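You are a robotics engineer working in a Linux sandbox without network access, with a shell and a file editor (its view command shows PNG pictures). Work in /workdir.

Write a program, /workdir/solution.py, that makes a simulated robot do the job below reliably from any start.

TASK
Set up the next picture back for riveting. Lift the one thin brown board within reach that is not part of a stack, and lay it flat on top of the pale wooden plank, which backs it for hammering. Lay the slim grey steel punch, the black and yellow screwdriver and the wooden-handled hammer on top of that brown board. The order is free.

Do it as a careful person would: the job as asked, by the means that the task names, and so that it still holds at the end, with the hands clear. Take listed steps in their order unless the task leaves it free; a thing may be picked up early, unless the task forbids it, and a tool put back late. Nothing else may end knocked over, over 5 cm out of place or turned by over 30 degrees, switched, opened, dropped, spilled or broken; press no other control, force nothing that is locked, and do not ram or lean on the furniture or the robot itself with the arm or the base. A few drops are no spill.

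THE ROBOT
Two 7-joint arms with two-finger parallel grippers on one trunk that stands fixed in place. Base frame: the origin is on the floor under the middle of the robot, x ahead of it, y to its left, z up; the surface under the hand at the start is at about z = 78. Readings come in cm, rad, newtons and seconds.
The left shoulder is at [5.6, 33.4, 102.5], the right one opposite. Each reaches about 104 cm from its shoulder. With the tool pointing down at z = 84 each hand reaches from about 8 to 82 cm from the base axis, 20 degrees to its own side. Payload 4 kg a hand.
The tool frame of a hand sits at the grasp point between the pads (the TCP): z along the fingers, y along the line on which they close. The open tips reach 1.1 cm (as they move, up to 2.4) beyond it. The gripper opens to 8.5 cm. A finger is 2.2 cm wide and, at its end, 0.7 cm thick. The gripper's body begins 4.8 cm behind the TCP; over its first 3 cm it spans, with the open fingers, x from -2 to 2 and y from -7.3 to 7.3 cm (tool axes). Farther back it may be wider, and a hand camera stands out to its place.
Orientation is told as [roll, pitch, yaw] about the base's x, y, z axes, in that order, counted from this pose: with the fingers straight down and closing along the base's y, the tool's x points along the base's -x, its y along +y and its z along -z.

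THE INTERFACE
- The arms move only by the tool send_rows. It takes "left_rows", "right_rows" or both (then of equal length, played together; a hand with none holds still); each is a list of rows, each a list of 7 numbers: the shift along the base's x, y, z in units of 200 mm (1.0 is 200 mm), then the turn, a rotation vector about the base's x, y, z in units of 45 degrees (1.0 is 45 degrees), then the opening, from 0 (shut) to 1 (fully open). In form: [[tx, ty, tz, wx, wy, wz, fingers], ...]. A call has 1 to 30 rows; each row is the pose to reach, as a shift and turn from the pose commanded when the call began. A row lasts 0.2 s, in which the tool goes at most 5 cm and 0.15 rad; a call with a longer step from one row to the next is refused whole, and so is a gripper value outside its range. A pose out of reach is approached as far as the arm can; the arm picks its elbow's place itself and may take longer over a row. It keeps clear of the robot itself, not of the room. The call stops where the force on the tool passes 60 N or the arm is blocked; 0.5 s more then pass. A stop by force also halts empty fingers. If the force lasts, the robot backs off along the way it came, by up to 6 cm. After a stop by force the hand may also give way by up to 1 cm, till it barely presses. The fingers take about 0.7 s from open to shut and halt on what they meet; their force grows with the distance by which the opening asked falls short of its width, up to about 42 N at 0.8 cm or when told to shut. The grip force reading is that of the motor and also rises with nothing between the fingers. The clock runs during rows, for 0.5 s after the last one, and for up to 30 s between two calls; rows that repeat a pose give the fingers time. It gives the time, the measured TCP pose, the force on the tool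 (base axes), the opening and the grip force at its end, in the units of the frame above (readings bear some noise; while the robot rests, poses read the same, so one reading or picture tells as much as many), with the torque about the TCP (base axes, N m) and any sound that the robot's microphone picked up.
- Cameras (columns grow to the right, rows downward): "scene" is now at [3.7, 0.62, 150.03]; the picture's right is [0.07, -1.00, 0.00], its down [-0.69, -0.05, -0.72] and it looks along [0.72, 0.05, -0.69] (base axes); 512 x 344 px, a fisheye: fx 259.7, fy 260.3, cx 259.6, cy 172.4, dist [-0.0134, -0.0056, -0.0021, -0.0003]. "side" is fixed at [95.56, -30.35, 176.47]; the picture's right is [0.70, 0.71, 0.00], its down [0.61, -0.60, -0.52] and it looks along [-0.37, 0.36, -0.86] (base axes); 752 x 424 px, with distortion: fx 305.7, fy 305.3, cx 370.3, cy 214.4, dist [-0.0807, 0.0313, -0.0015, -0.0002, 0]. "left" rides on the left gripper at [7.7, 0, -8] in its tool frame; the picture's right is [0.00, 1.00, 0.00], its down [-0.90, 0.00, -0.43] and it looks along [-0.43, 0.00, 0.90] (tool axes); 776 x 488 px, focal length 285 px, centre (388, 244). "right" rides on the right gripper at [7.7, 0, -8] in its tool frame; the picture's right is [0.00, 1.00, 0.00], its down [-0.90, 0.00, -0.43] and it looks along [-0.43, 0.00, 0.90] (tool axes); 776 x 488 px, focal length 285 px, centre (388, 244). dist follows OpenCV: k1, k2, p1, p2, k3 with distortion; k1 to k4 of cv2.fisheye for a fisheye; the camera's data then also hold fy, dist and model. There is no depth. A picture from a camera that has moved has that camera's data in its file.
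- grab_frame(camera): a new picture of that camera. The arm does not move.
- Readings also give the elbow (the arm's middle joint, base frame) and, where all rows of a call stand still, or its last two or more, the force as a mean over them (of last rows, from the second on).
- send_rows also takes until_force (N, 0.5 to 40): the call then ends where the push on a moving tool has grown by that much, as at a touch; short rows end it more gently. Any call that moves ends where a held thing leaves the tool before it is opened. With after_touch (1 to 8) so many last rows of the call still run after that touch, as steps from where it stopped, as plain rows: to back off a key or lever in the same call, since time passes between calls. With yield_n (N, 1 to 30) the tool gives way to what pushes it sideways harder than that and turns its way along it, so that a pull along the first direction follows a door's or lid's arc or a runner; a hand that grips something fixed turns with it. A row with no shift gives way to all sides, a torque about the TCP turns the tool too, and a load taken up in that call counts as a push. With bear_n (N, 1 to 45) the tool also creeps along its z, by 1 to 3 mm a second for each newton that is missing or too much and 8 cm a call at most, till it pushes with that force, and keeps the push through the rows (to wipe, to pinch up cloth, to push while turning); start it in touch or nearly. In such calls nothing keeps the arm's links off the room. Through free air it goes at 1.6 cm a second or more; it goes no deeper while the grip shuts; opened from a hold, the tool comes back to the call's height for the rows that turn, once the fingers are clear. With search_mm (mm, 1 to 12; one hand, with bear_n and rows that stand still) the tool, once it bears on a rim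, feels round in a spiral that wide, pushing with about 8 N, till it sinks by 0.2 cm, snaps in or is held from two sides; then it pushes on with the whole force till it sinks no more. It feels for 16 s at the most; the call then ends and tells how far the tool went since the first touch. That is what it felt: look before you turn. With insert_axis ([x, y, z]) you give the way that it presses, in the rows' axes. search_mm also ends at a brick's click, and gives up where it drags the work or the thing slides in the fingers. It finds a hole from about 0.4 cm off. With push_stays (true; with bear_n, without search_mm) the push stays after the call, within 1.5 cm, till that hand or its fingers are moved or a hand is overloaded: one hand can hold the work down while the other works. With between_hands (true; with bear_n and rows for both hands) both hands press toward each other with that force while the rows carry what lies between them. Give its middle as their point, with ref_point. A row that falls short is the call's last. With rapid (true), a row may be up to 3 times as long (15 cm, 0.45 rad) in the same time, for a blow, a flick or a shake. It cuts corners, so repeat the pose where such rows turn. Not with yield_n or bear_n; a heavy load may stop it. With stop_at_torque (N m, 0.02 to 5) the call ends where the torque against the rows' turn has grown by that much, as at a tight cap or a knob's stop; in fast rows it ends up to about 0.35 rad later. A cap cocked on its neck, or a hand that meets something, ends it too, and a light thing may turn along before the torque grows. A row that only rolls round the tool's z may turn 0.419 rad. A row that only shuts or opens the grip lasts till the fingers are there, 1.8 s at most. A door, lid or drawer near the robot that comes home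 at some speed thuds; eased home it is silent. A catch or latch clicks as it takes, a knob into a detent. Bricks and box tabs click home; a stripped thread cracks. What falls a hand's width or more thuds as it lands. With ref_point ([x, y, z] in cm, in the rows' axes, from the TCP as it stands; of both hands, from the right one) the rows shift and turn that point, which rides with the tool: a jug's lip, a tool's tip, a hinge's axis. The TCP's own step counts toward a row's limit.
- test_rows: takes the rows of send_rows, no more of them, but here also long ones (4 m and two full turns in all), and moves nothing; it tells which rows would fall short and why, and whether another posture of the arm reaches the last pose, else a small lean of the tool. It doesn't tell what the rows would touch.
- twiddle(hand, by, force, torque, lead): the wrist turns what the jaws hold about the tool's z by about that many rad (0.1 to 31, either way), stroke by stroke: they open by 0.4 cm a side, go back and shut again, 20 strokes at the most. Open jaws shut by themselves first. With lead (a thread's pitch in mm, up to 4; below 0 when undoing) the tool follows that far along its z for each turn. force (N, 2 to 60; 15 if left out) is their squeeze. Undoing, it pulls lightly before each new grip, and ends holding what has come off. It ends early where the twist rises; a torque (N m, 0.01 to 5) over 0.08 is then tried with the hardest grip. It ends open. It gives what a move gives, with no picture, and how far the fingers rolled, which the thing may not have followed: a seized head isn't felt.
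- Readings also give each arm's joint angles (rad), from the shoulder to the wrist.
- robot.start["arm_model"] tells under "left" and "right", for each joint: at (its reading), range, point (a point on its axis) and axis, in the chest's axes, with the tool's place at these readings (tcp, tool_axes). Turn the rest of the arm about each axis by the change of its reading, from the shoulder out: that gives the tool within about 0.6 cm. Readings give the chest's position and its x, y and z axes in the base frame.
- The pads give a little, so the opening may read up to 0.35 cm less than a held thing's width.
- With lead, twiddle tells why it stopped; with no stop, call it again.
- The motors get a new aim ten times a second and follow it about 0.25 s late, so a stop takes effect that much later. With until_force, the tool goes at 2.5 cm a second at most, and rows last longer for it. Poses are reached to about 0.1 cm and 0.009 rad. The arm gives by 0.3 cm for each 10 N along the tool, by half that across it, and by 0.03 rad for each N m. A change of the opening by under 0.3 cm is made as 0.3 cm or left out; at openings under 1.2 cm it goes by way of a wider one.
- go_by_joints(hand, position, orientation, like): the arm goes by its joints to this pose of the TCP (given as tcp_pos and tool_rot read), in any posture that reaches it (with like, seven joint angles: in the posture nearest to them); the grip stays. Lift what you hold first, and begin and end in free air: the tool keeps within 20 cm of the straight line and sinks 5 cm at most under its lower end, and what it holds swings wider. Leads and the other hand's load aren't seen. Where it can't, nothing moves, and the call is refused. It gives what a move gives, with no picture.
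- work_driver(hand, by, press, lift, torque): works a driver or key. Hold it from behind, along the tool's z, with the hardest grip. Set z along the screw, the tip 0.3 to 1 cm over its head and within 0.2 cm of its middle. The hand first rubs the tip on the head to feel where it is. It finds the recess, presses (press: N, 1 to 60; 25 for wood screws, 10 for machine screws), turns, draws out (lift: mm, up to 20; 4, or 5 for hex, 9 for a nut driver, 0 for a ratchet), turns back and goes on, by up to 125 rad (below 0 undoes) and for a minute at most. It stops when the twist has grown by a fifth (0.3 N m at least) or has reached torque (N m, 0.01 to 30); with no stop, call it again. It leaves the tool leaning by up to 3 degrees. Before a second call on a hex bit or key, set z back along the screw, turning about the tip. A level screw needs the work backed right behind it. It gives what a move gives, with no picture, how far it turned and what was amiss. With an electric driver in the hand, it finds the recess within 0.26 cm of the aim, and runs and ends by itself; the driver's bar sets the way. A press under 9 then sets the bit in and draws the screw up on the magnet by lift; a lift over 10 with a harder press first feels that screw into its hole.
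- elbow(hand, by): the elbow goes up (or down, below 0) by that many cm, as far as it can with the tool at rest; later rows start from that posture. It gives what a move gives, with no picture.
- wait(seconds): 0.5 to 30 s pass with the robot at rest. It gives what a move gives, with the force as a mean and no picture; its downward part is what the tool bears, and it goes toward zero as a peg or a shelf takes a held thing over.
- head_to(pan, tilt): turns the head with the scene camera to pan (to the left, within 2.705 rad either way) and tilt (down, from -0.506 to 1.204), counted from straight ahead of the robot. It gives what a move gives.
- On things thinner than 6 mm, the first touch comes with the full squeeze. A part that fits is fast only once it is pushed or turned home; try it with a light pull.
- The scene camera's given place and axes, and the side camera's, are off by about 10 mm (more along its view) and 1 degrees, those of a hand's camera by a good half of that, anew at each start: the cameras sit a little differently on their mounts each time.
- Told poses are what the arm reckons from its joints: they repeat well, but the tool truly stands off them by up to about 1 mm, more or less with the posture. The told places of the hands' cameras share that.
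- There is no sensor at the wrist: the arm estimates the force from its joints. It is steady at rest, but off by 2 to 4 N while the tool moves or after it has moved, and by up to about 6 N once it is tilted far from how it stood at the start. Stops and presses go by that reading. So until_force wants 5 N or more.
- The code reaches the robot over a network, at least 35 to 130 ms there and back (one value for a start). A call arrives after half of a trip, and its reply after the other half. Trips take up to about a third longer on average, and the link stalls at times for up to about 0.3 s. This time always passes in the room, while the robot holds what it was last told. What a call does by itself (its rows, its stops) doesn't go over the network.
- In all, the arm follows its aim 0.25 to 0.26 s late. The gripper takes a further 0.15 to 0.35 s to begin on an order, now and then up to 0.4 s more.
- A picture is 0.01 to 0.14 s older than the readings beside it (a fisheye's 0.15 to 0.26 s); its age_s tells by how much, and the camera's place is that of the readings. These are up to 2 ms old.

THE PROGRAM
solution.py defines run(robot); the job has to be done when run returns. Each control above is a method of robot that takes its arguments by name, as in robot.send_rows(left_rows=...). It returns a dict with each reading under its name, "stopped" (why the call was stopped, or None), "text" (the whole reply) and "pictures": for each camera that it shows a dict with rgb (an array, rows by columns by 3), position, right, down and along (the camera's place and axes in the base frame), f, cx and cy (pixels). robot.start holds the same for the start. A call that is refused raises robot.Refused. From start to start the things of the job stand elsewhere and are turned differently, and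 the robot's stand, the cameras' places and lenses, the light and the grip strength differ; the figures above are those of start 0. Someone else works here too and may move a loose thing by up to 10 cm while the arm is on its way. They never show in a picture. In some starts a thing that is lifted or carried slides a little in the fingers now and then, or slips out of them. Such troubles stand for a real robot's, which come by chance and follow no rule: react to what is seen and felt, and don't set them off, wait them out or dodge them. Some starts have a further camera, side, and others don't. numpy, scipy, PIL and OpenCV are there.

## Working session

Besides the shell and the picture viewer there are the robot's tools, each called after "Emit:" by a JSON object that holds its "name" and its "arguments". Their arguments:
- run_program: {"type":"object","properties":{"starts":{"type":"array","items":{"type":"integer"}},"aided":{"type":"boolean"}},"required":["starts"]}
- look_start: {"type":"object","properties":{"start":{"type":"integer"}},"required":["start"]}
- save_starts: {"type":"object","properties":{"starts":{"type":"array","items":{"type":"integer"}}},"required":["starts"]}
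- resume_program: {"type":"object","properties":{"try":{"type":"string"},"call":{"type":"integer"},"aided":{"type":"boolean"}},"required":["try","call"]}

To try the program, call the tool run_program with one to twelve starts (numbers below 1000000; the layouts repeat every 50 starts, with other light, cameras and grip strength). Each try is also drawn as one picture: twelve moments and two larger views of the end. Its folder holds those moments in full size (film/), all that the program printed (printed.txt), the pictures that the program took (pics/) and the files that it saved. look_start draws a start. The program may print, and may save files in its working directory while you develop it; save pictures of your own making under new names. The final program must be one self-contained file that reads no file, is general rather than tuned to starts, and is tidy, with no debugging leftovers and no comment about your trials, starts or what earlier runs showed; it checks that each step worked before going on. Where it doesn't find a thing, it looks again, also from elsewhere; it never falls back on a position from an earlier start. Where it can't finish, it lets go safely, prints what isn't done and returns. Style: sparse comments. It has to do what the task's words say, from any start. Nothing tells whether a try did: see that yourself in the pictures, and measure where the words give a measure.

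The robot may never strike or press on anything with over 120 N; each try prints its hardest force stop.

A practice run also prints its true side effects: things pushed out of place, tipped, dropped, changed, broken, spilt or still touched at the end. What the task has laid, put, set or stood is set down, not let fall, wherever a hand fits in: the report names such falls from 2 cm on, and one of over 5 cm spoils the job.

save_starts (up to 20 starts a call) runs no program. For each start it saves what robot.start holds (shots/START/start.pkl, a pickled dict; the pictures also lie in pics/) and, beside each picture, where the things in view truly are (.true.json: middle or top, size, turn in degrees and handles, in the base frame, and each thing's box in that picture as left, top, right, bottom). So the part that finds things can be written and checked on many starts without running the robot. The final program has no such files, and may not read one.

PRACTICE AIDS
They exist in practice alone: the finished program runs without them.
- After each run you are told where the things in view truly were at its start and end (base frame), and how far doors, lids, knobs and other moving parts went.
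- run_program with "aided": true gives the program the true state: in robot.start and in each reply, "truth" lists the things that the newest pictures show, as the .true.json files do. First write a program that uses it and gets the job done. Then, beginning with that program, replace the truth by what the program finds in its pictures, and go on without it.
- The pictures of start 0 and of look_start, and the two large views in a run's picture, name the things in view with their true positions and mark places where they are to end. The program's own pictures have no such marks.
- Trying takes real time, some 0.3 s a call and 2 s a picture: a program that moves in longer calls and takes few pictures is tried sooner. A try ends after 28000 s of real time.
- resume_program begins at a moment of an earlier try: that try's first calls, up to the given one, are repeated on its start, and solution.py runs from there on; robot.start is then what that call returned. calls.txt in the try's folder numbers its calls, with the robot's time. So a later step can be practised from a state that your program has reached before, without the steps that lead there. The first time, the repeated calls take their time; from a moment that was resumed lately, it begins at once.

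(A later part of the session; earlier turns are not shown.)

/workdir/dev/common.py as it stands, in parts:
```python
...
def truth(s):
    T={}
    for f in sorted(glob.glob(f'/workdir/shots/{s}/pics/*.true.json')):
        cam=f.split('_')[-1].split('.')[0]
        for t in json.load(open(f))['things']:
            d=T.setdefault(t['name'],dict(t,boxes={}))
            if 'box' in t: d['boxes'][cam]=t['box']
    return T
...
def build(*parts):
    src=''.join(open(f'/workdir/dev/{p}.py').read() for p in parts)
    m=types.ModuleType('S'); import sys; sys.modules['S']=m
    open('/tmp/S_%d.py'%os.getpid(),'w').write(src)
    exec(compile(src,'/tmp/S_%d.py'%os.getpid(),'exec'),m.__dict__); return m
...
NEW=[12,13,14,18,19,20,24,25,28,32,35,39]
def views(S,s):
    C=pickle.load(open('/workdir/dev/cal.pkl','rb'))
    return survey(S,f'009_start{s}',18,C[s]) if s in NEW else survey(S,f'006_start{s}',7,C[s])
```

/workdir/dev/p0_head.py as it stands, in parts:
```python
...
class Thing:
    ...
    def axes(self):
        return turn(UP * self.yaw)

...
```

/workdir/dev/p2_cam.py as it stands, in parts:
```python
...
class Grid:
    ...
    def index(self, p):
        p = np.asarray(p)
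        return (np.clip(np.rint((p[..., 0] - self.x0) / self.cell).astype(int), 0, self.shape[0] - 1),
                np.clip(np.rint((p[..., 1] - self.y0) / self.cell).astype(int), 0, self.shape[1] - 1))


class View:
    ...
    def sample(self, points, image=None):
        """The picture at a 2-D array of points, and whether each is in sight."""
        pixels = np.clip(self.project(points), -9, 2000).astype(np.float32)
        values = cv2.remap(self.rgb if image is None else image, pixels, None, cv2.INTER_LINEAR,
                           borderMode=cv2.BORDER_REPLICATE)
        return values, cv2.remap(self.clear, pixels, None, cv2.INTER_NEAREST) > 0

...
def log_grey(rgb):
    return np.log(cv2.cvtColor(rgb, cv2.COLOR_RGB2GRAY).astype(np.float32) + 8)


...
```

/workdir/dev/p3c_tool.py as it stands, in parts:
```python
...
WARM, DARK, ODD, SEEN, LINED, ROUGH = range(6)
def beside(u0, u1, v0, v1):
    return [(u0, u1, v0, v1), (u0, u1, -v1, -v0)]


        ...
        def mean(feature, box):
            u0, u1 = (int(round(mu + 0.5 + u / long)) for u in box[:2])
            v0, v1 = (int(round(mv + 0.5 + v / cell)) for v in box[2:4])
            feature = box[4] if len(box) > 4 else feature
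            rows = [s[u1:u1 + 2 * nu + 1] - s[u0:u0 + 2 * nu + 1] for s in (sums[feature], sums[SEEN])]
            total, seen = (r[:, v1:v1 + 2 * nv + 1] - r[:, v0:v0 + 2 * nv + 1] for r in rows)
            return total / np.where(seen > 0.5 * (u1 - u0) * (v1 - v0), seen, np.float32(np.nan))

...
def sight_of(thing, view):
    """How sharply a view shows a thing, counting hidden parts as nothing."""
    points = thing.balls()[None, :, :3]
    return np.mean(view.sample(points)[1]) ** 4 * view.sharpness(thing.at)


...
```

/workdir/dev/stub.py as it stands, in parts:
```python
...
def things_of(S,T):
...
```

```bash
cd /workdir/dev && cat p3c_tool.py common.py tooltest.py punchtest.py
```

```text
# ---------------------------------------------------------------- finding the tools

WARM, DARK, ODD, SEEN, LINED, ROUGH = range(6)


def beside(u0, u1, v0, v1):
    return [(u0, u1, v0, v1), (u0, u1, -v1, -v0)]


# Each cue says that a feature is stronger in the first boxes than in the second, by about the given amount.
# A box is (from, to) along the tool and (from, to) across it.
CUES = {
    "hammer": [
        *[(WARM, [(u, u + 5.2, -0.7, 0.7)], beside(u, u + 5.2, 1.5, 2.6), 0.5) for u in (-9.2, -4.0, 1.2, 6.4)],
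        (WARM, [(9.5, 11.6, -0.8, 0.8)], [(12.0, 14.0, -0.8, 0.8)], 0.5),
        (WARM, [(-9.2, -7.0, -0.7, 0.7)], [(-11.3, -9.6, -0.8, 0.8)], 0.5),
        (ODD, beside(-11.2, -9.8, 1.2, 3.4), beside(-8.0, -6.0, 2.0, 4.0), 0.3),
        (ODD, beside(-11.2, -9.8, 1.2, 3.4), [(-15.5, -13.5, -3.5, 3.5)], 0.3)],
    "screwdriver": [
        *[(ODD, beside(u, u + 3.2, 0.2, 0.75), beside(u, u + 3.2, 1.6, 2.4), 0.4) for u in (-9.3, -6.1)],
        (ODD, [(-9.3, -7.8, -0.7, 0.7)], [(-11.4, -9.9, -0.7, 0.7)], 0.4),
        (DARK, [(-4.2, -3.0, -0.6, 0.6)], beside(-1.8, 1.0, 0.4, 1.0), 0.4),
        (WARM, [(-8.8, -4.7, -0.8, 0.8)], [(-4.2, -3.1, -0.6, 0.6), (-11.4, -9.9, -0.7, 0.7)], 0.25),
        (WARM, [(-2.9, -2.1, -0.4, 0.4)], [(-4.2, -3.1, -0.6, 0.6), (-1.4, 1.0, -0.4, 0.4)], 0.25),
        (ODD, [(-1.5, 9.0, -0.25, 0.25)], beside(-1.5, 9.0, 0.7, 1.3), 0.2)],
    "punch": [
        *[(LINED, beside(u, u + 2.1, 0.2, 0.55), beside(u, u + 2.1, 1.0, 1.8), 1.0) for u in (-4.3, -2.2, -0.1)],
        (LINED, [(2.0, 4.0, -0.35, 0.35)], beside(2.0, 4.0, 0.8, 1.6), 1.0),
        (LINED, [(-4.3, -2.8, -0.5, 0.5)], [(-6.8, -5.2, -0.5, 0.5)], 1.0),
        (LINED, [(2.4, 4.0, -0.35, 0.35)], [(5.2, 6.8, -0.35, 0.35)], 1.0),
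        (LINED, [(-4.0, 3.0, -0.5, 0.5)], [(-4.0, 3.0, -0.5, 0.5, ROUGH)], 1.0),
        (DARK, beside(-4.0, 2.0, 0.25, 0.6), beside(-4.0, 2.0, 1.2, 2.0), 0.15)],
}


def features(view, grid, z):
    """How each spot stands out from its surroundings: warmer, darker, either way, and whether it is in sight."""
    rgb, seen = view.sample(grid.points(z))
    ground = cv2.medianBlur(rgb, int(4.5 / grid.cell) * 2 + 1)
    warm, dark = (warmth(rgb) - warmth(ground)) / 0.22, (log_grey(ground) - log_grey(rgb)) / 0.6
    marks = np.tanh(np.dstack([warm, dark, np.hypot(warm, dark), np.full(seen.shape, 9, np.float32)]))
    return marks * seen[..., None], cv2.GaussianBlur(log_grey(rgb), (0, 0), 0.09 / grid.cell)


def match_tool(name, view, around, radius, yaws, cell):
    """The best places for a tool within `radius` of a point, for each yaw, as (score, thing)."""
    pad, long = 16.0, 2.5 * cell
    grid = Grid.around(around, radius + pad, cell)
    marks, grey = features(view, grid, around[2] + TOOLS[name].axis_height * 1.2)
    nu, nv, mu, mv = (int(n) for n in (radius / long, radius / cell, pad / long, 4.5 / cell))
    matches = []
    for yaw in yaws:
        steps = turn(UP * yaw)[:2, :2] * [long, cell]
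        origin = around[:2] - steps @ [nu + mu, nv + mv]
        warp = np.column_stack([steps, origin - [grid.x0, grid.y0]])[::-1][:, [1, 0, 2]] / cell
        turned, shade = (cv2.warpAffine(image, warp, (2 * (nv + mv) + 1, 2 * (nu + mu) + 1),
                                        flags=cv2.WARP_INVERSE_MAP | cv2.INTER_LINEAR) for image in (marks, grey))
        lined = np.abs(np.gradient(cv2.blur(shade, (1, int(0.5 / long) * 2 + 1)), cell, axis=1))
        rough = np.abs(np.gradient(shade, long, axis=0))
        layers = [*cv2.split(turned), *(np.log(cv2.blur(g, (3, 1)) + 0.06) * turned[..., SEEN] for g in (lined, rough))]
        sums = [cv2.integral(layer, sdepth=cv2.CV_32F) for layer in layers]

        def mean(feature, box):
            u0, u1 = (int(round(mu + 0.5 + u / long)) for u in box[:2])
            v0, v1 = (int(round(mv + 0.5 + v / cell)) for v in box[2:4])
            feature = box[4] if len(box) > 4 else feature
            rows = [s[u1:u1 + 2 * nu + 1] - s[u0:u0 + 2 * nu + 1] for s in (sums[feature], sums[SEEN])]
            total, seen = (r[:, v1:v1 + 2 * nv + 1] - r[:, v0:v0 + 2 * nv + 1] for r in rows)
            return total / np.where(seen > 0.5 * (u1 - u0) * (v1 - v0), seen, np.float32(np.nan))

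        cues = []
        for feature, inside, outside, amount in CUES[name]:
            lead = (functools.reduce(np.fmin, [mean(feature, b) for b in inside])
                    - functools.reduce(np.fmax, [mean(feature, b) for b in outside]))
            cues.append(np.tanh(lead / amount))
        cues = np.nan_to_num(cues, nan=0.3)
        score = 0.7 * cues.mean(axis=0) + 0.3 * cues.min(axis=0)
        for _ in range(3 if radius > 10 else 1):
            i, j = np.unravel_index(score.argmax(), score.shape)
            matches.append((score[i, j], Thing(name, np.r_[around[:2] + steps @ [i - nu, j - nv], around[2]], yaw)))
            score[max(0, i - 12):i + 12, max(0, j - 30):j + 30] = -1
    return sorted(matches, key=lambda m: -m[0])


def refine_tool(thing, view, radius=0.8, swing=6):
    cell = 0.08 if thing.name == "punch" else 0.12
    yaws = thing.yaw + np.arange(-swing, swing + 0.1, 1.5) * DEG
    return match_tool(thing.name, view, thing.at, radius, yaws, cell)[0]


def sight_of(thing, view):
    """How sharply a view shows a thing, counting hidden parts as nothing."""
    points = thing.balls()[None, :, :3]
    return np.mean(view.sample(points)[1]) ** 4 * view.sharpness(thing.at)


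def find_tools(name, views, z, possible, count=12):
    """Likely places of a tool, best first, as (score, thing); `possible` tells which places may count."""
    fine = name == "punch"
    matches = [m for view in views
               for m in match_tool(name, view, view.onto(view.centre - [0, 50], z), 27,
                                   np.arange(0, 360, 8 if fine else 6) * DEG, 0.15 if fine else 0.2)]
    distinct = []
    for _, thing in sorted(matches, key=lambda m: -m[0]):
        if all(np.linalg.norm(thing.at - other.at) > 3 for other in distinct) and possible(thing):
            distinct.append(thing)
            if len(distinct) == count:
                break
    found = []
    for thing in distinct:
        best = sorted(views, key=lambda view: -sight_of(thing, view))[:3]
        fits = sorted((refine_tool(thing, view) for view in best if sight_of(thing, view) > 0.6 * sight_of(thing, best[0])),
                      key=lambda m: -m[0])
        found.append((np.mean([score for score, _ in fits[:2]]), fits[0][1]))
    return sorted(found, key=lambda m: -m[0])
import pickle, json, glob, numpy as np
def load(s):
    return pickle.load(open(f'/workdir/shots/{s}/start.pkl','rb'))
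def truth(s):
    T={}
    for f in sorted(glob.glob(f'/workdir/shots/{s}/pics/*.true.json')):
        cam=f.split('_')[-1].split('.')[0]
        for t in json.load(open(f))['things']:
            d=T.setdefault(t['name'],dict(t,boxes={}))
            if 'box' in t: d['boxes'][cam]=t['box']
    return T
import cv2, types, os
def pic(path):
    j=json.load(open(path[:-4]+'.json')); j['rgb']=cv2.imread(path)[...,::-1].copy(); return j
def fake_arm(S,j,gap=8.53):
    ax=np.column_stack([j['right'],j['down'],j['along']])
    a=np.radians(25.5); C=np.array([[0,1,0],[-np.cos(a),0,-np.sin(a)],[-np.sin(a),0,np.cos(a)]]).T
    R=ax@C.T; p=np.array(j['position'])-R@np.array([7.75,0,-8.0])
    return types.SimpleNamespace(at=(p,R),gap=gap)
def build(*parts):
    src=''.join(open(f'/workdir/dev/{p}.py').read() for p in parts)
    m=types.ModuleType('S'); import sys; sys.modules['S']=m
    open('/tmp/S_%d.py'%os.getpid(),'w').write(src)
    exec(compile(src,'/tmp/S_%d.py'%os.getpid(),'exec'),m.__dict__); return m
def survey(S,run,n=7,mount=np.zeros(6)):
    fs=sorted(f for f in glob.glob(f'/workdir/runs/{run}/pics/*_right.png') if '/000_' not in f)[:n]
    return [S.View(j,mount,fake_arm(S,j)) for j in map(pic,fs)]
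np.set_printoptions(precision=2,suppress=True,linewidth=170)
NEW=[12,13,14,18,19,20,24,25,28,32,35,39]
def views(S,s):
    C=pickle.load(open('/workdir/dev/cal.pkl','rb'))
    return survey(S,f'009_start{s}',18,C[s]) if s in NEW else survey(S,f'006_start{s}',7,C[s])
from common import *
import time,sys,stub
S=build('p0_head','p1_arm','p2_cam','p3b_slab','p3c_tool'); D=S.DEG
def one(s):
    V=views(S,s); V=V[::2] if s in NEW else V; T=stub.things_of(S,truth(s)); t=time.time(); line='%2d'%s
    for n in S.TOOLS:
        M=[]
        for k,v in enumerate(V):
            c=v.onto(v.centre-[0,50],78.)
            M+=[(sc,th,k) for sc,th in S.match_tool(n,v,c,26,np.arange(0,360,8 if n=='punch' else 6)*D,0.15 if n=='punch' else 0.2)[:30]]
        M.sort(key=lambda m:-m[0])
        good=lambda th:np.linalg.norm(th.at-T[n].at)<2 and abs(S.wrap(th.yaw-T[n].yaw,np.pi if n=='punch' else 2*np.pi))<0.2
        g=[m for m in M if good(m[1])]; b=[m for m in M if np.linalg.norm(m[1].at-T[n].at)>5]
        line+=' | %s %.2f (%.2f at %3d %3d)%s'%(n[0],g[0][0] if g else -1,b[0][0],*b[0][1].at[:2],'' if good(M[0][1]) else ' BAD')
    return line+' %.0fs'%(time.time()-t)
from multiprocessing import Pool
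cv2.setNumThreads(1)
with Pool(2) as p:
    for l in p.imap(one,list(map(int,sys.argv[1:])) or list(range(12))+NEW): print(l,flush=True)
from common import *
import time,sys,stub
S=build('p0_head','p1_arm','p2_cam','p3b_slab','p3c_tool'); D=S.DEG
def crop(V,th):
    v=max(V,key=lambda v:S.sight_of(th,v)); a,b=np.meshgrid(np.arange(-8,8,0.08),np.arange(-2.4,2.4,0.08))
    return v.sample(th.at+np.stack([a,-b,0*a+.45],-1)@th.axes.T)[0].copy()
def one(s):
    V=views(S,s); V=V[::2] if s in NEW else V; T=stub.things_of(S,truth(s)); t=time.time()
    C=stub.clutter(T['board'].at); C=np.vstack(C+[T[n].balls() for n in('hammer','screwdriver')]); tree=S.cKDTree(C[:,:2])
    def possible(th):
        b=th.balls(); return 22<th.at[0] and np.linalg.norm(th.at[:2]-[6,-33])<103 and T['plank'].inset(b).max()<-1 and tree.query(b[:,:2])[0].min()>1.5
    F=S.find_tools('punch',V,78.,possible); ims=[]
    for sc,th in F[:7]:
        im=crop(V,th); ok=np.linalg.norm(th.at-T['punch'].at)<2
        cv2.putText(im,'%d %.2f %d,%d'%(s,sc,*th.at[:2]),(2,11),0,0.4,(0,255,0) if ok else (255,0,0),1); ims.append(im)
    return np.hstack(ims),[i for i,(sc,th) in enumerate(F) if np.linalg.norm(th.at-T['punch'].at)<2],time.time()-t
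from multiprocessing import Pool
cv2.setNumThreads(1)
with Pool(2) as p: R=p.map(one,list(range(12))+NEW)
print([r[1] for r in R],R[-1][2]); cv2.imwrite('a.png',np.vstack([r[0] for r in R])[...,::-1])
```

```bash
cd /workdir/dev && cat p4_plan.py p5_move.py e6.py e7.py stub.py
```

```text
# ---------------------------------------------------------------- planning

ROBOT_BODY = np.array([(x, y, 88.0, 2.0) for x in np.arange(-4.0, 17, 2) for y in np.arange(-44.0, 45, 2)]
                      + [(0, 0, z, 9.0) for z in np.arange(92.0, 150, 4)])


class Room:
    """What a hand has to keep clear of: the bench and slabs as floors, all else as balls."""

    def __init__(self, bench, floors, balls):
        self.bench, self.floors = bench, floors
        self.balls = np.vstack([ROBOT_BODY, *balls])
        self.tree = cKDTree(self.balls[:, :3])

    def gap(self, balls):
        distance, nearest = self.tree.query(balls[:, :3], distance_upper_bound=20)
        return np.min(np.minimum(distance, 20) - balls[:, 3] - self.balls[nearest % len(self.balls), 3])

    def headroom(self, balls):
        floor = np.full(len(balls), self.bench)
        for slab in self.floors:
            floor = np.where(slab.inset(balls) > -balls[:, 3] - 0.3, np.maximum(floor, slab.top), floor)
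        return np.min(balls[:, 2] - balls[:, 3] - floor)


def along(poses, balls):
    return np.vstack([carried(balls, p, rot) for p, rot in poses])


def strain(arm, poses, like=None):
    """How awkward it is for the arm to pass through these poses; infinite if it cannot."""
    worst = 0.0
    for i, (p, rot) in enumerate(poses):
        q = arm.posture(p, rot, like, slack=0.35)
        if q is None or (i and np.abs(q - like).max() > 1.2):
            return np.inf
        like = q
        worst = max(worst, np.sum(np.maximum(0, [0.6 - q[3], q[3] - 2.25, 0.35 - abs(q[5]), abs(q[5]) - 1.75,
                                                 abs(q[4]) - 2.3, abs(q[6]) - 2.5])))
    return worst


def crowding(gap, needed, wanted):
    return np.inf if gap < needed else max(0.0, wanted - gap) / (wanted - needed)


@dataclass(frozen=True)
class Pinch:
    """A grip on a tool: where along it, how the hand leans, and whether the hand faces its heavy end."""
    name: str
    offset: float
    lean: float
    facing: float

    def pose(self, thing, skew=0.0):
        """The hand's pose with the fingers' lowest corner on what the tool lies on."""
        tool = TOOLS[self.name]
        rot = aim(thing.yaw + self.facing + skew, self.lean)
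        tip = tip_depth(tool.thickness)
        x, z = np.meshgrid(np.linspace(-1.1, 1.1, 12), np.linspace(tip - 3.7, tip, 24))
        pad = np.column_stack([x.ravel(), np.zeros(x.size), z.ravel()]) @ rot.T
        drop = pad[:, 2].min()
        middle = pad[np.abs(pad[:, 2] - drop - tool.axis_height + 0.1) < 0.2].mean(axis=0)
        return thing.at + heading(thing.yaw) * self.offset - [middle[0], middle[1], drop], rot


def column(p, rot, heights=(0.15, 1.2, 2.5, 5.0, 8.0, 12.0)):
    return [(p + UP * h, rot) for h in heights]


def rank_grips(arm, room, thing):
    """Ways to pick a tool up, best first, as (cost, pinch, skew, opening)."""
    tool, options = TOOLS[thing.name], []
    itself = Room(room.bench, [], [thing.balls()])
    for offset, facing, lean in itertools.product(tool.grips, (0, np.pi), (0, 12, -12, 24, -24, 35, 45, 52, 58, 62)):
        pinch = Pinch(thing.name, offset, lean * DEG, facing)
        for skew in (0,) if thing.name == "punch" else (0, 12, -12, 24, -24, 34, -34, 42, -42, 50, -50, 56, -56):
            if abs(skew) > 24 and thing.name == "hammer":
                continue
            poses = column(*pinch.pose(thing, skew * DEG))
            cost = 2 * strain(arm, poses[::5]) + (lean / 45) ** 2 + (skew / 20) ** 2 + 0.3 * tool.grips.index(offset)
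            if cost == np.inf or room.headroom(carried(hand_spheres(2.0)[np.abs(hand_spheres(2.0)[:, 3]) > 0.5], *poses[0])) < 0.4:
                continue
            widths = {}
            for width in (tool.thickness + 1.6, tool.thickness + 2.6, tool.thickness + 3.8, 7.0, FULL_OPEN):
                hand = along(poses, hand_spheres(width))
                widths[width] = (2 * crowding(room.gap(hand), 0.3, 2.0) + 1.5 * crowding(itself.gap(hand), 0.25, 1.6)
                                 + 0.02 * width)
            width = min(widths, key=widths.get)
            options.append((cost + widths[width], pinch, skew * DEG, width))
    return sorted((o for o in options if o[0] < np.inf), key=lambda o: o[0])


def best_spot(arm, room, pinch, spots):
    """The cheapest of the (cost, thing) spots at which this grip can lay the tool, as (cost, thing)."""
    best = np.inf, None
    for cost, spot in spots:
        if cost >= best[0]:
            break
        poses = column(*pinch.pose(spot))
        cost += 2 * strain(arm, poses[::5])
        if cost < best[0]:
            hand = along(poses, hand_spheres(TOOLS[spot.name].thickness + 1.4))
            cost += crowding(room.gap(hand), 0.5, 1.5) + crowding(room.gap(spot.balls()), 0.8, 2.0)
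            best = min(best, (cost, spot), key=lambda b: b[0])
    return best


def plan_transfer(arm, room, thing, spots):
    """A grip and a spot that suit each other, as (pinch, skew, opening, spot)."""
    best, known = (np.inf,), {}
    for cost, pinch, skew, width in rank_grips(arm, room, thing):
        if cost >= best[0]:
            break
        if pinch not in known:
            known[pinch] = best_spot(arm, room, pinch, spots)
        best = min(best, (cost + known[pinch][0], pinch, skew, width, known[pinch][1]), key=lambda b: b[0])
    if best[0] == np.inf:
        raise Trouble(f"found no way to move the {thing.name}")
    return best[1:]


def spots_on_board(name, board, plank, side):
    """Places on the board over the plank, by rising cost; each tool prefers a lane of its own."""
    tool, spots = TOOLS[name], []
    middle = ((plank.at - board.at) @ board.axes)[0]
    for u, v, yaw in itertools.product(np.arange(-8, 8.1, 2), np.arange(-4.5, 4.6, 1.5),
                                       (0, 15, -15, 30, -30, 180, 165, 195, 150, 210)):
        at = board.at + board.axes @ [middle + u, tool.lane * side + v, SLABS["board"][2]]
        spot = Thing(name, at, board.yaw + yaw * DEG)
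        support = plank.inset(at + heading(spot.yaw) * tool.grips[0])
        cost = (crowding(board.inset(spot.balls()).min(), 2.0, 3.0) + crowding(support, 1.0, 3.5)
                + 0.05 * abs(u) + 0.6 * abs(v) + 0.06 * abs(wrap(yaw, 180)))
        spots.append((cost, spot))
    return sorted((s for s in spots if s[0] < np.inf), key=lambda s: s[0])


def board_grip(board, skew):
    """The pose that pinches the board's near end; the board's yaw points to its far end."""
    rot = sideways(board.yaw + skew)
    length, _, thickness = SLABS["board"]
    return board.at + board.axes @ [-length / 2, 0, thickness / 2] + rot[:, 2] * (1.0 - 1.1 * abs(np.tan(skew))), rot


def laying(board, skew, bench):
    """The stages of laying the board down: its far end first, then its near end let down on the lower finger."""
    p, rot = board_grip(board, skew)
    far = board.at + board.axes[:, 0] * SLABS["board"][0] / 2
    tilt = turn(board.axes[:, 1] * 11 * DEG)
    p, rot = np.r_[far[:2], bench + 0.2] + tilt @ (p - far) - board.axes[:, 0] * 0.7, tilt @ rot
    rest = np.array([0, LAY_OPENING / 2, -1.0])
    corner = np.array([0, LAY_OPENING / 2 + 0.7, tip_depth(LAY_OPENING)])
    steep = sideways(bearing(rot[:, 2]), 40 * DEG)
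    start = p + rot @ rest
    end = np.r_[start[:2], bench + 0.25 + (steep @ (rest - corner))[2]]
    lower = [(a - r @ rest, r) for a, r in straight(start, rot, end, steep, 0.6, 0.06)]
    out = lower[-1][0] - heading(bearing(rot[:, 2])) * 4.5
    return (p, rot), lower, (out, steep)


def rank_layings(arm, room, board, plank, skews):
    """Ways to lay the board on the plank, best first, as (cost, skew, the laid board)."""
    options = []
    for yaw, u, v in itertools.product([wrap(plank.yaw, np.pi / 2) / DEG + 90, *range(50, 141, 6)],
                                       (0, 2, -2, 4, -4, 6, -6), (0, 1.5, -1.5, 3, -3)):
        laid = Thing("board", plank.at + turn(UP * yaw * DEG) @ [u, v, SLABS["plank"][2]], yaw * DEG)
        askew = abs(wrap(laid.yaw - plank.yaw, np.pi / 2))
        cost = (0.25 * abs(u) + 0.4 * abs(v) + 1.5 * min(askew / (20 * DEG), 1) + abs(np.sin(laid.yaw - plank.yaw))
                + crowding(plank.inset(laid.at), 4.5, 7.0) + crowding(-plank.inset(board_grip(laid, 0)[0]), 2.0, 4.0))
        if cost < np.inf and abs(yaw - 95) < 50:
            options.append((cost, laid))
    ranked = []
    for cost, laid in sorted(options, key=lambda o: o[0]):
        if ranked and cost > min(r[0] for r in ranked):
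            break
        sheet = laid.balls()
        sheet = np.vstack([sheet + [0, 0, h, 0] for h in (-0.8, 2, 5, 8)])
        cost += 3 * crowding(room.gap(sheet), 0.7, 2.5)
        for skew, extra in skews.items() if cost < np.inf else ():
            rest, lower, out = laying(laid, skew, room.bench)
            poses = [(rest[0] + UP * 7, rest[1]), rest, lower[len(lower) // 2], lower[-1], out, (out[0] + UP * 12, out[1])]
            total = cost + extra + 3 * strain(arm, poses)
            if total < np.inf:
                ranked.append((total + 2 * crowding(room.gap(along(poses, hand_spheres(LAY_OPENING))), 0.4, 2.0), skew, laid))
    return sorted((r for r in ranked if r[0] < np.inf), key=lambda r: r[0])


# ---------------------------------------------------------------- moving things

NOTHING = np.zeros((0, 4))


def park(arm):
    """Swing the idle left arm out of the way."""
    offset = arm.p - arm.shoulder
    start, swing, radius = bearing(offset), 60 * DEG - bearing(offset), np.hypot(*offset[:2])
    shares = np.linspace(0, 1, int(abs(swing) / 0.1) + 9)[1:]
    arm.play([(arm.shoulder + heading(start + swing * k) * (radius + (35 - radius) * k)
               + UP * (offset[2] + (11 - offset[2]) * min(1, 2 * k)), turn(UP * swing * k) @ arm.rot) for k in shares])


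def travel(arm, room, p, rot, width=None, load=NOTHING):
    """Move through free air to a pose, arching over what is in the way."""
    q = arm.posture(p, rot, slack=0.35)
    if q is None:
        raise Trouble("a pose is out of reach")
    width = arm.width if width is None else width
    body = np.vstack([hand_spheres(max(width, arm.width, 2.0)), load])

    def margin(poses):
        balls = along(poses, body)
        return min(room.gap(balls), room.headroom(balls))

    for _ in range(2):
        wanted = min(5.0, margin([(arm.p, arm.rot), (p, rot)]) - 0.7)
        paths = (arm.sweep(q, p, rot, lift) for lift in (0, 0.1, 0.2, 0.32, 0.45))
        arrived = arm.play(max(paths, key=lambda poses: min(margin(poses), wanted)), width, **({}))
        LOG("travel", arrived, arm.p, arm.q, q)
        if arm.settle(q, p, rot) if arrived else False:
            return
    if not arm.settle(q, p, rot):
        raise Trouble("the arm did not get to a pose")


def touch(arm, depth, force=6.0):
    """Feel down by at most `depth`; the height at which the hand met something, or None."""
    end = arm.p - UP * depth
    arm.line(end, step=0.12, until_force=force)
    LOG("touch", arm.at[0], end, arm.force, arm.stopped)
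    return arm.at[0][2] if arm.stopped else None


def holds(arm, name):
    thickness = TOOLS[name].thickness if name in TOOLS else SLABS[name][2]
    return max(0.12, thickness - 0.5) < arm.gap < thickness + 0.6


def pick(arm, room, thing, pinch, skew, width):
    """Lift a tool; returns how far over its planned height the hand took it."""
    p, rot = pinch.pose(thing, skew)
    shorter = (tip_depth(TOOLS[thing.name].thickness) - tip_depth(width)) * np.cos(pinch.lean)
    arm.line(p + UP * 3.5, rot, step=2.0) and arm.line(p + UP * (0.7 - shorter), step=0.5, until_force=9)
    met = touch(arm, 1.3)
    rise = 0.15 + (0.0 if met is None else met + shorter - p[2])
    LOG("rise", rise)
    arm.line(p + UP * rise, rot, step=0.5)
    arm.grip(0)
    LOG("grip", arm.gap, arm.force)
    arm.line(p + UP * 2, rot, step=0.7) and arm.line(p + UP * 12, rot, step=2.5)
    LOG("lifted", arm.gap, arm.force)
    return rise


def put(arm, room, spot, pinch, rise):
    p, rot = pinch.pose(spot)
    load = carried(carried(spot.balls(), -p, np.eye(3)), np.zeros(3), rot.T)
    travel(arm, room, p + UP * 12, rot, load=load)
    LOG("over", arm.gap)
    arm.robot.grab_frame(camera="right")
    arm.line(p + UP * 4, step=2.0) and arm.line(p + UP * (rise + 0.6), step=0.5, until_force=9)
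    touch(arm, 0.6)
    arm.grip(TOOLS[spot.name].thickness + 1.4)
    arm.line(arm.p + UP * 2, step=0.7) and arm.line(p + UP * 12, rot, step=2.5)
    arm.robot.grab_frame(camera="right")

import types,sys,time
np.set_printoptions(precision=2,suppress=True,linewidth=170)
_f=open('log.txt','w')
def LOG(*a): print(*a,file=_f,flush=True)
def run(robot):
    S=types.SimpleNamespace(**globals())
    TT={t['name']:t for t in robot.start['truth']}
    def see(c):
        for t in robot.grab_frame(camera=c).get('truth',[]): TT[t['name']]=t
    L,A=Arm(robot,'left'),Arm(robot,'right')
    park(L); A.line(A.p+[0,0,112-A.p[2]]); see('scene')
    T=things_of(S,TT); C=clutter(T['board'].at); D=DEG
    room=Room(78,[T['plank']],C+[T[n].balls() for n in TOOLS if n in T])
    skews={}
    for k in range(-30,31,10):
        p,rot=board_grip(T['board'],k*D); poses=[(p-rot[:,2]*7+UP*12,rot),(p-rot[:,2]*7,rot),(p,rot),(p+UP*5,rot)]
        c=(k/25)**2+3*strain(A,poses)+2*crowding(room.gap(along(poses,hand_spheres(3.4))),0.4,2)
        if c<np.inf: skews[k*D]=c
    c,k,laid=rank_layings(A,room,T['board'],T['plank'],skews)[0]
    g,rot=board_grip(T['board'],k)
    travel(A,Room(78,[T['plank'],T['board']],C),g-rot[:,2]*7+UP*12,rot,3.4)
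    A.line(g-rot[:,2]*7); A.line(g,step=2); A.grip(0); A.line(g+UP*5,step=1); LOG('board',A.gap)
    rest,lower,out=laying(laid,k,78); p,r=board_grip(laid,k)
    LOG(A.line(np.r_[p[:2],93],r,step=2.5,swing=0.06)); see('scene')
    LOG(A.line(rest[0]+UP*3,rest[1],step=1.5,swing=0.04),A.line(rest[0],step=0.6),A.gap)
    A.grip(LAY_OPENING); LOG(A.play(lower),A.line(out[0],step=0.5),A.line(out[0]+UP*12),A.q)
    for n in ('screwdriver','hammer','punch'):
        see('scene'); T=things_of(S,TT); LOG(n,T['board'],laid)
        for m in TOOLS:
            if T['board'].inset(T[m].at)>0: T[m]=replace(T[m],at=T[m].at+UP*1.5)
        room=Room(78,[T['plank'],T['board']],C+[T[m].balls() for m in TOOLS if m!=n])
        try:
            pin,sk,w,spot=plan_transfer(A,room,T[n],spots_on_board(n,T['board'],T['plank'],1))
        except Trouble as e: print(e); continue
        LOG(pin,sk,w,spot)
        p,rot=pin.pose(T[n],sk)
        travel(A,room,p+UP*12,rot,w); see('right'); T2=things_of(S,TT)[n]
        if np.linalg.norm(T2.at-T[n].at)>0.5: print(n,'moved',T[n],T2); T[n]=T2
        rise=pick(A,room,T[n],pin,sk,w); see('right')
        put(A,room,spot,pin,rise); see('right')
        e=things_of(S,TT)[n]; print(n,'lean',round(pin.lean/D),'skew',round(sk/D),'rise %.2f'%rise,'err',(e.at-spot.at)[:2],round(wrap(e.yaw-spot.yaw)/D))

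def LOG(*a): pass
SURVEY=[((44,-34,108),145,10),((48,-4,107),170,14),((44,12,108),120,25),((44,30,108),80,35),((58,12,110),0,28),((52,-14,106),-50,22),((44,-36,106),-30,20),((74,-26,106),-10,35),((84,-4,105),15,45)]
def run(robot):
    L,A=Arm(robot,'left'),Arm(robot,'right')
    robot.head_to(pan=0.15,tilt=0.93)
    park(L); A.line(A.p+[0,0,112-A.p[2]])
    room=Room(96,[],[])
    for i,(p,az,l) in enumerate(SURVEY):
        p=np.array(p,float); rot=aim(az*DEG,l*DEG)
        travel(A,room,p-rot[:,1]*3.5,rot); robot.grab_frame(camera='right')
        if i==0: robot.grab_frame(camera='scene')
        if not A.line(p+rot[:,1]*3.5): print('short',i)
        robot.grab_frame(camera='right')
import numpy as np
def things_of(S,T):
    D=S.DEG; out={}
    for n,k in (('work board','board'),('scrap plank','plank'),('hammer','hammer'),('screwdriver','screwdriver'),('nail punch','punch')):
        if n in T:
            t=T[n]; c=np.array(t['centre'],float); c[2]=c[2]-t['size'][2]/2 if k=='board' else 78.0
            yaw=t['yaw']*D
            if k=='board': yaw=np.pi/2+S.wrap(yaw-np.pi/2,np.pi)
            out[k]=S.Thing(k,c,yaw)
    return out
def box(c,l,w,h,yaw=0):
    g=np.array([(x,y,z) for x in np.arange(-l/2+.5,l/2) for y in np.arange(-w/2+.5,w/2) for z in np.arange(h-.5,0,-1)])
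    R=np.array([[np.cos(yaw),-np.sin(yaw),0],[np.sin(yaw),np.cos(yaw),0],[0,0,1]])
    return np.column_stack([g@R.T+[c[0],c[1],78],np.full(len(g),.5)])
def clutter(b):
    o=b[:2]-[72,23]; tub=box(b,12,12,9.3); tub=tub[np.hypot(*(tub[:,:2]-b[:2]).T)<5.6]
    return [tub,box(o+[88,-42],19,19,6.5,0.75),box(o+[64,59],14.4,11,1.6),box(o+[77,-70],35,30,14),box(o+[39,80],3.5,18.5,1.7)]
```

View /workdir/dev/a.png

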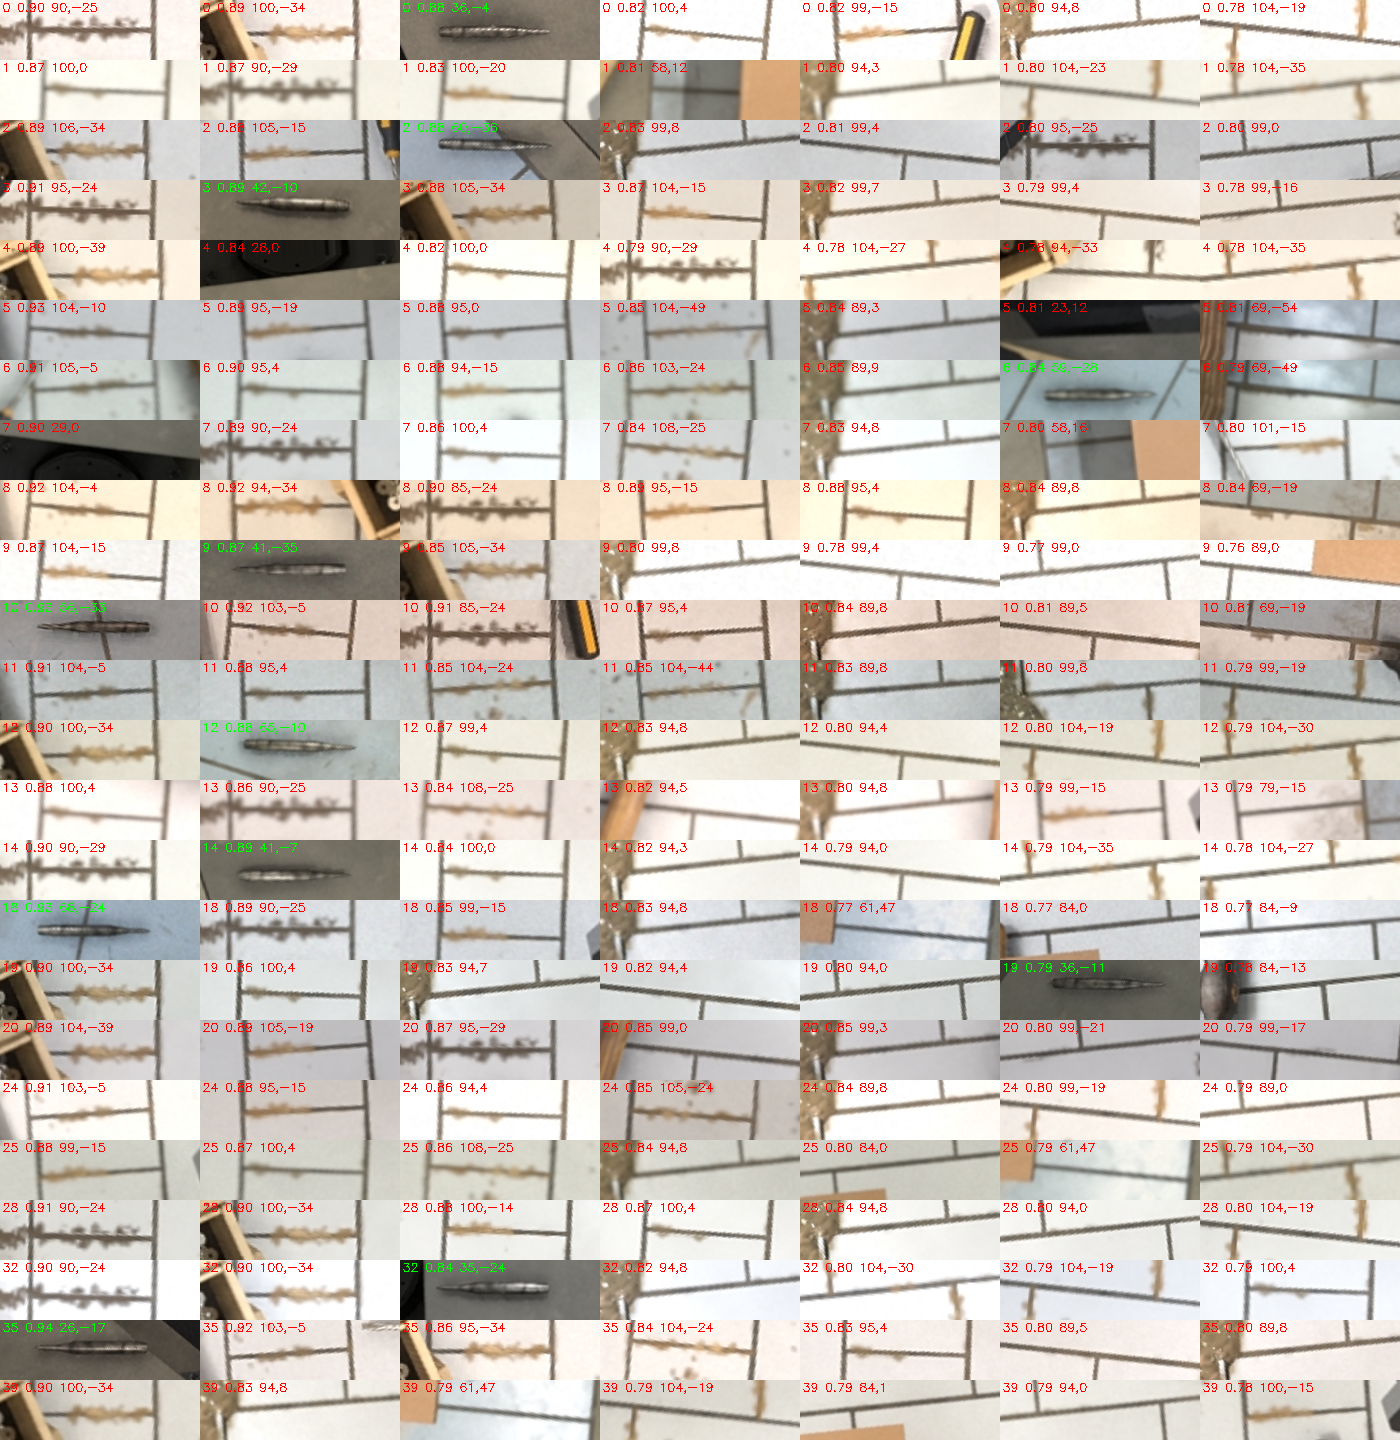

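```bash
cd /workdir/dev && cat > punchvis.py <<'EOF'
from common import *
import stub
S=build('p0_head','p1_arm','p2_cam','p3b_slab','p3c_tool'); D=S.DEG
rows=[]
for s in list(range(12))+NEW:
    V=views(S,s); V=V[::2] if s in NEW else V; T=stub.things_of(S,truth(s)); th=T['punch']
    a,b=np.meshgrid(np.arange(-7,7,0.06),np.arange(-1.8,1.8,0.06)); ims=[]
    for v in sorted(V,key=lambda v:-S.sight_of(th,v))[:5]:
        im=v.sample(th.at+np.stack([a,-b,0*a+.45],-1)@th.axes.T)[0].copy()
        cv2.putText(im,'%d %.1f'%(s,S.sight_of(th,v)),(2,11),0,0.4,(0,255,0),1); ims.append(im)
    rows.append(np.hstack(ims))
cv2.imwrite('a.png',np.vstack(rows)[...,::-1])
EOF
python punchvis.py
```

```text
(no output)
```

View /workdir/dev/a.png

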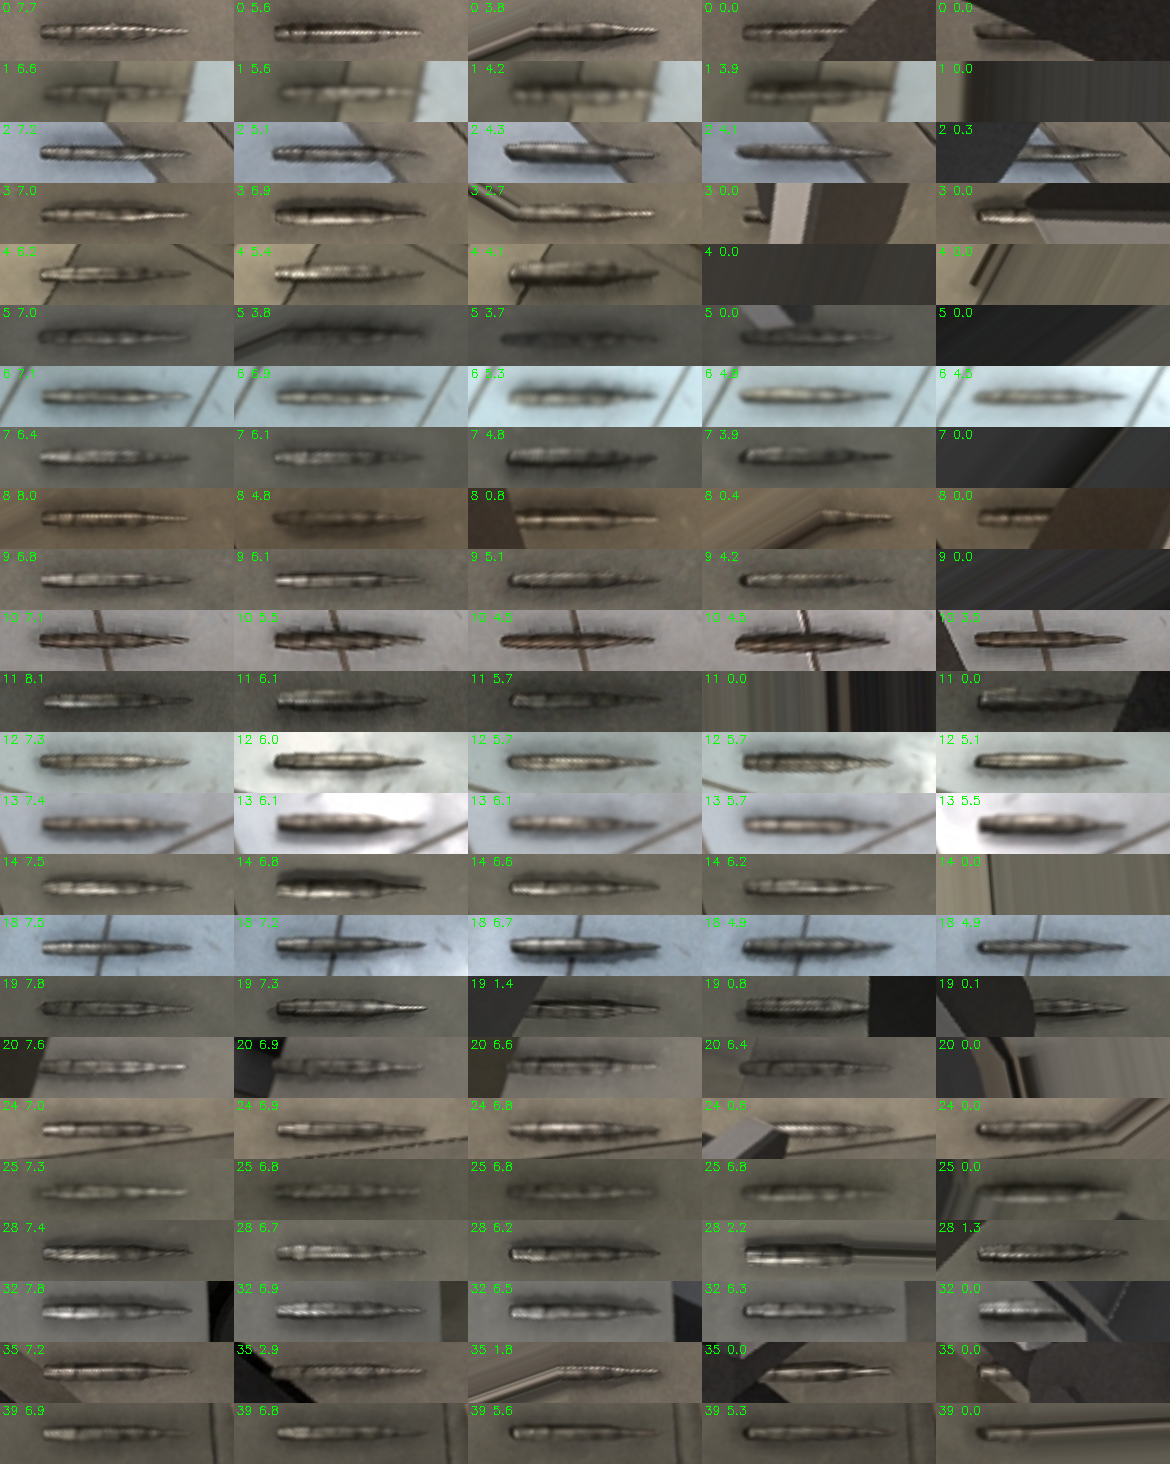

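```bash
cd /workdir/dev && cat > punchprof.py <<'EOF'
from common import *
import stub
S=build('p0_head','p1_arm','p2_cam','p3b_slab','p3c_tool'); D=S.DEG
P=[];Q=[]
vs=np.arange(-2.4,2.41,0.1); us=np.arange(-7,7.01,0.25)
for s in list(range(12))+NEW:
    V=views(S,s); V=V[::2] if s in NEW else V; T=stub.things_of(S,truth(s)); th=T['punch']
    a,b=np.meshgrid(us,vs)
    for v in sorted(V,key=lambda v:-S.sight_of(th,v))[:3]:
        if S.sight_of(th,v)<4.5: continue
        g=S.log_grey(v.sample(th.at+np.stack([a,b,0*a+.45],-1)@th.axes.T)[0])
        p=g[:,(us>-4.2)&(us<2)].mean(1); k=np.argmax(np.where(np.abs(vs)<0.45,p-np.maximum(np.roll(p,4),np.roll(p,-4)),-9)); g=np.roll(g,24-k,0); p=np.roll(p,24-k)
        o=(p[4:8].mean()+p[-8:-4].mean())/2; P.append(p-o); Q.append(g-o)
P=np.array(P); print(len(P)); print(vs[8:41:2])
for q in (5,25,50,75,95): print(q,np.percentile(P,q,axis=0)[8:41:2])
f=lambda a,b:P[:,(vs>a-.01)&(vs<b+.01)].mean(1)
for c,(a,b) in ((0.1,(0.35,0.65)),(0.2,(0.4,0.7)),(0.1,(0.4,0.8)),(0.1,(.3,.6))):
    r=f(-c,c)-np.maximum(f(a,b),f(-b,-a)); h=np.minimum(f(1.4,2)-f(a,b),f(-2,-1.4)-f(-b,-a))
    print(c,a,b,np.percentile(r,[0,5,25,50,75]),np.percentile(h,[0,5,25,50,75]))
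M=np.median(Q,0); cv2.imwrite('a.png',cv2.resize(np.uint8(np.clip(128+M*250,0,255)),None,fx=20,fy=8))
EOF
python punchprof.py
```

```text
61
[-1.6 -1.4 -1.2 -1.  -0.8 -0.6 -0.4 -0.2  0.   0.2  0.4  0.6  0.8  1.   1.2  1.4  1.6]
5 [-0.13 -0.17 -0.23 -0.43 -0.56 -0.77 -1.03 -0.66 -0.59 -0.77 -0.81 -0.66 -0.48 -0.37 -0.19 -0.11 -0.07]
25 [-0.04 -0.08 -0.12 -0.21 -0.31 -0.51 -0.65 -0.42 -0.28 -0.42 -0.57 -0.31 -0.27 -0.19 -0.13 -0.07 -0.03]
50 [-0.02 -0.05 -0.08 -0.13 -0.19 -0.28 -0.39 -0.2   0.01 -0.22 -0.38 -0.23 -0.17 -0.13 -0.08 -0.04 -0.01]
75 [-0.   -0.03 -0.05 -0.08 -0.12 -0.18 -0.29 -0.08  0.13 -0.08 -0.23 -0.13 -0.11 -0.07 -0.04 -0.02  0.  ]
95 [ 0.02  0.01 -0.   -0.02 -0.03 -0.12 -0.15  0.02  0.26  0.03 -0.03 -0.    0.02  0.03  0.05  0.06  0.08]
0.1 0.35 0.65 [-0.5  -0.24 -0.04  0.14  0.29] [-0.02  0.1   0.17  0.22  0.28]
0.2 0.4 0.7 [-0.57 -0.33 -0.13  0.07  0.18] [-0.01  0.09  0.16  0.2   0.26]
0.1 0.4 0.8 [-0.55 -0.31 -0.11  0.12  0.26] [-0.01  0.08  0.15  0.18  0.23]
0.1 0.3 0.6 [-0.43 -0.19 -0.    0.14  0.28] [0.01 0.08 0.19 0.24 0.3 ]
```

View /workdir/dev/a.png

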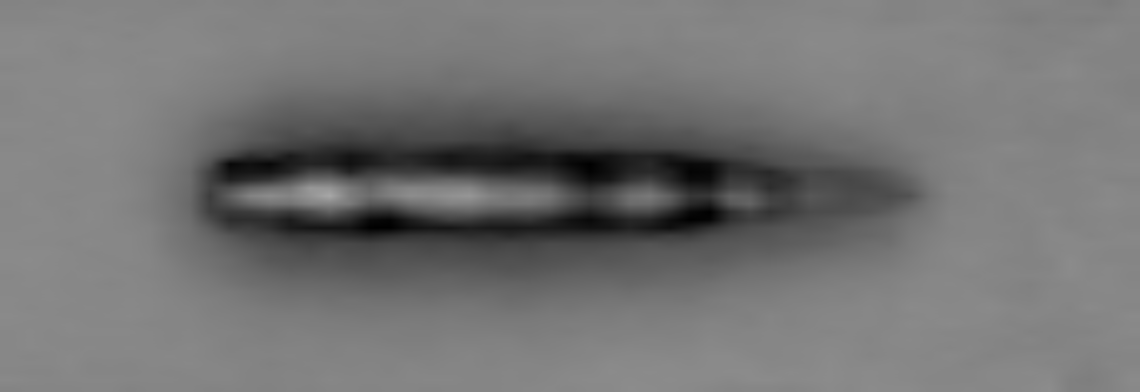

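```bash
cd /workdir/dev && python - <<'EOF'
s=open('p3c_tool.py').read()
a=s.index('    "punch": [\n'); b=s.index('}\n\n\ndef features')
s=s[:a]+'''    "punch": [
        *[(DARK, [(u, u + 3.1, *near)], [(u, u + 3.1, *far)], 0.2) for u in (-4.2, -1.1)
          for near, far in (((0.45, 0.9), (1.4, 2.1)), ((-0.9, -0.45), (-2.1, -1.4)))],
        *[(STREAK, [(u, u + 3.1, -0.3, 0.3)], beside(u, u + 3.1, 0.6, 1.2), 0.15) for u in (-4.2, -1.1)],
        (DARK, beside(-4.4, -3.0, 0.2, 0.7), beside(-6.8, -5.4, 0.0, 0.7), 0.25),
        (DARK, [(1.5, 4.0, -0.5, 0.5)], beside(5.2, 6.8, 0.0, 0.7), 0.25)],
'''+s[b:]
s=s.replace('WARM, DARK, ODD, SEEN, LINED, ROUGH = range(6)','WARM, DARK, ODD, SEEN, STREAK = range(5)')
a=s.index('        turned, shade = '); b=s.index('        sums = ')
s=s[:a]+'''        turned = cv2.warpAffine(marks, warp, (2 * (nv + mv) + 1, 2 * (nu + mu) + 1),
                                flags=cv2.WARP_INVERSE_MAP | cv2.INTER_LINEAR)
        layers = cv2.split(turned)
        streak = cv2.morphologyEx(cv2.blur(layers[DARK], (1, int(0.6 / long) * 2 + 1)), cv2.MORPH_BLACKHAT,
                                  np.ones((1, int(0.45 / cell) * 2 + 1)))
        layers = [*layers, np.minimum(streak, 0.4)]
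'''+s[b:]
s=s.replace('''return marks * seen[..., None], cv2.GaussianBlur(log_grey(rgb), (0, 0), 0.09 / grid.cell)''','return marks * seen[..., None]').replace('marks, grey = features','marks = features')
s=s.replace('''for v in box[2:4])
            feature = box[4] if len(box) > 4 else feature
''','''for v in box[2:])
''')
open('p3c_tool.py','w').write(s)
EOF
python punchtest.py
```

```text
[[0], [0], [0], [0], [0], [0], [8], [0], [0, 2], [0], [0], [0], [0], [1], [0], [0], [0], [0], [0], [0], [0], [0], [0], [0, 1]] 2.9221115112304688
```

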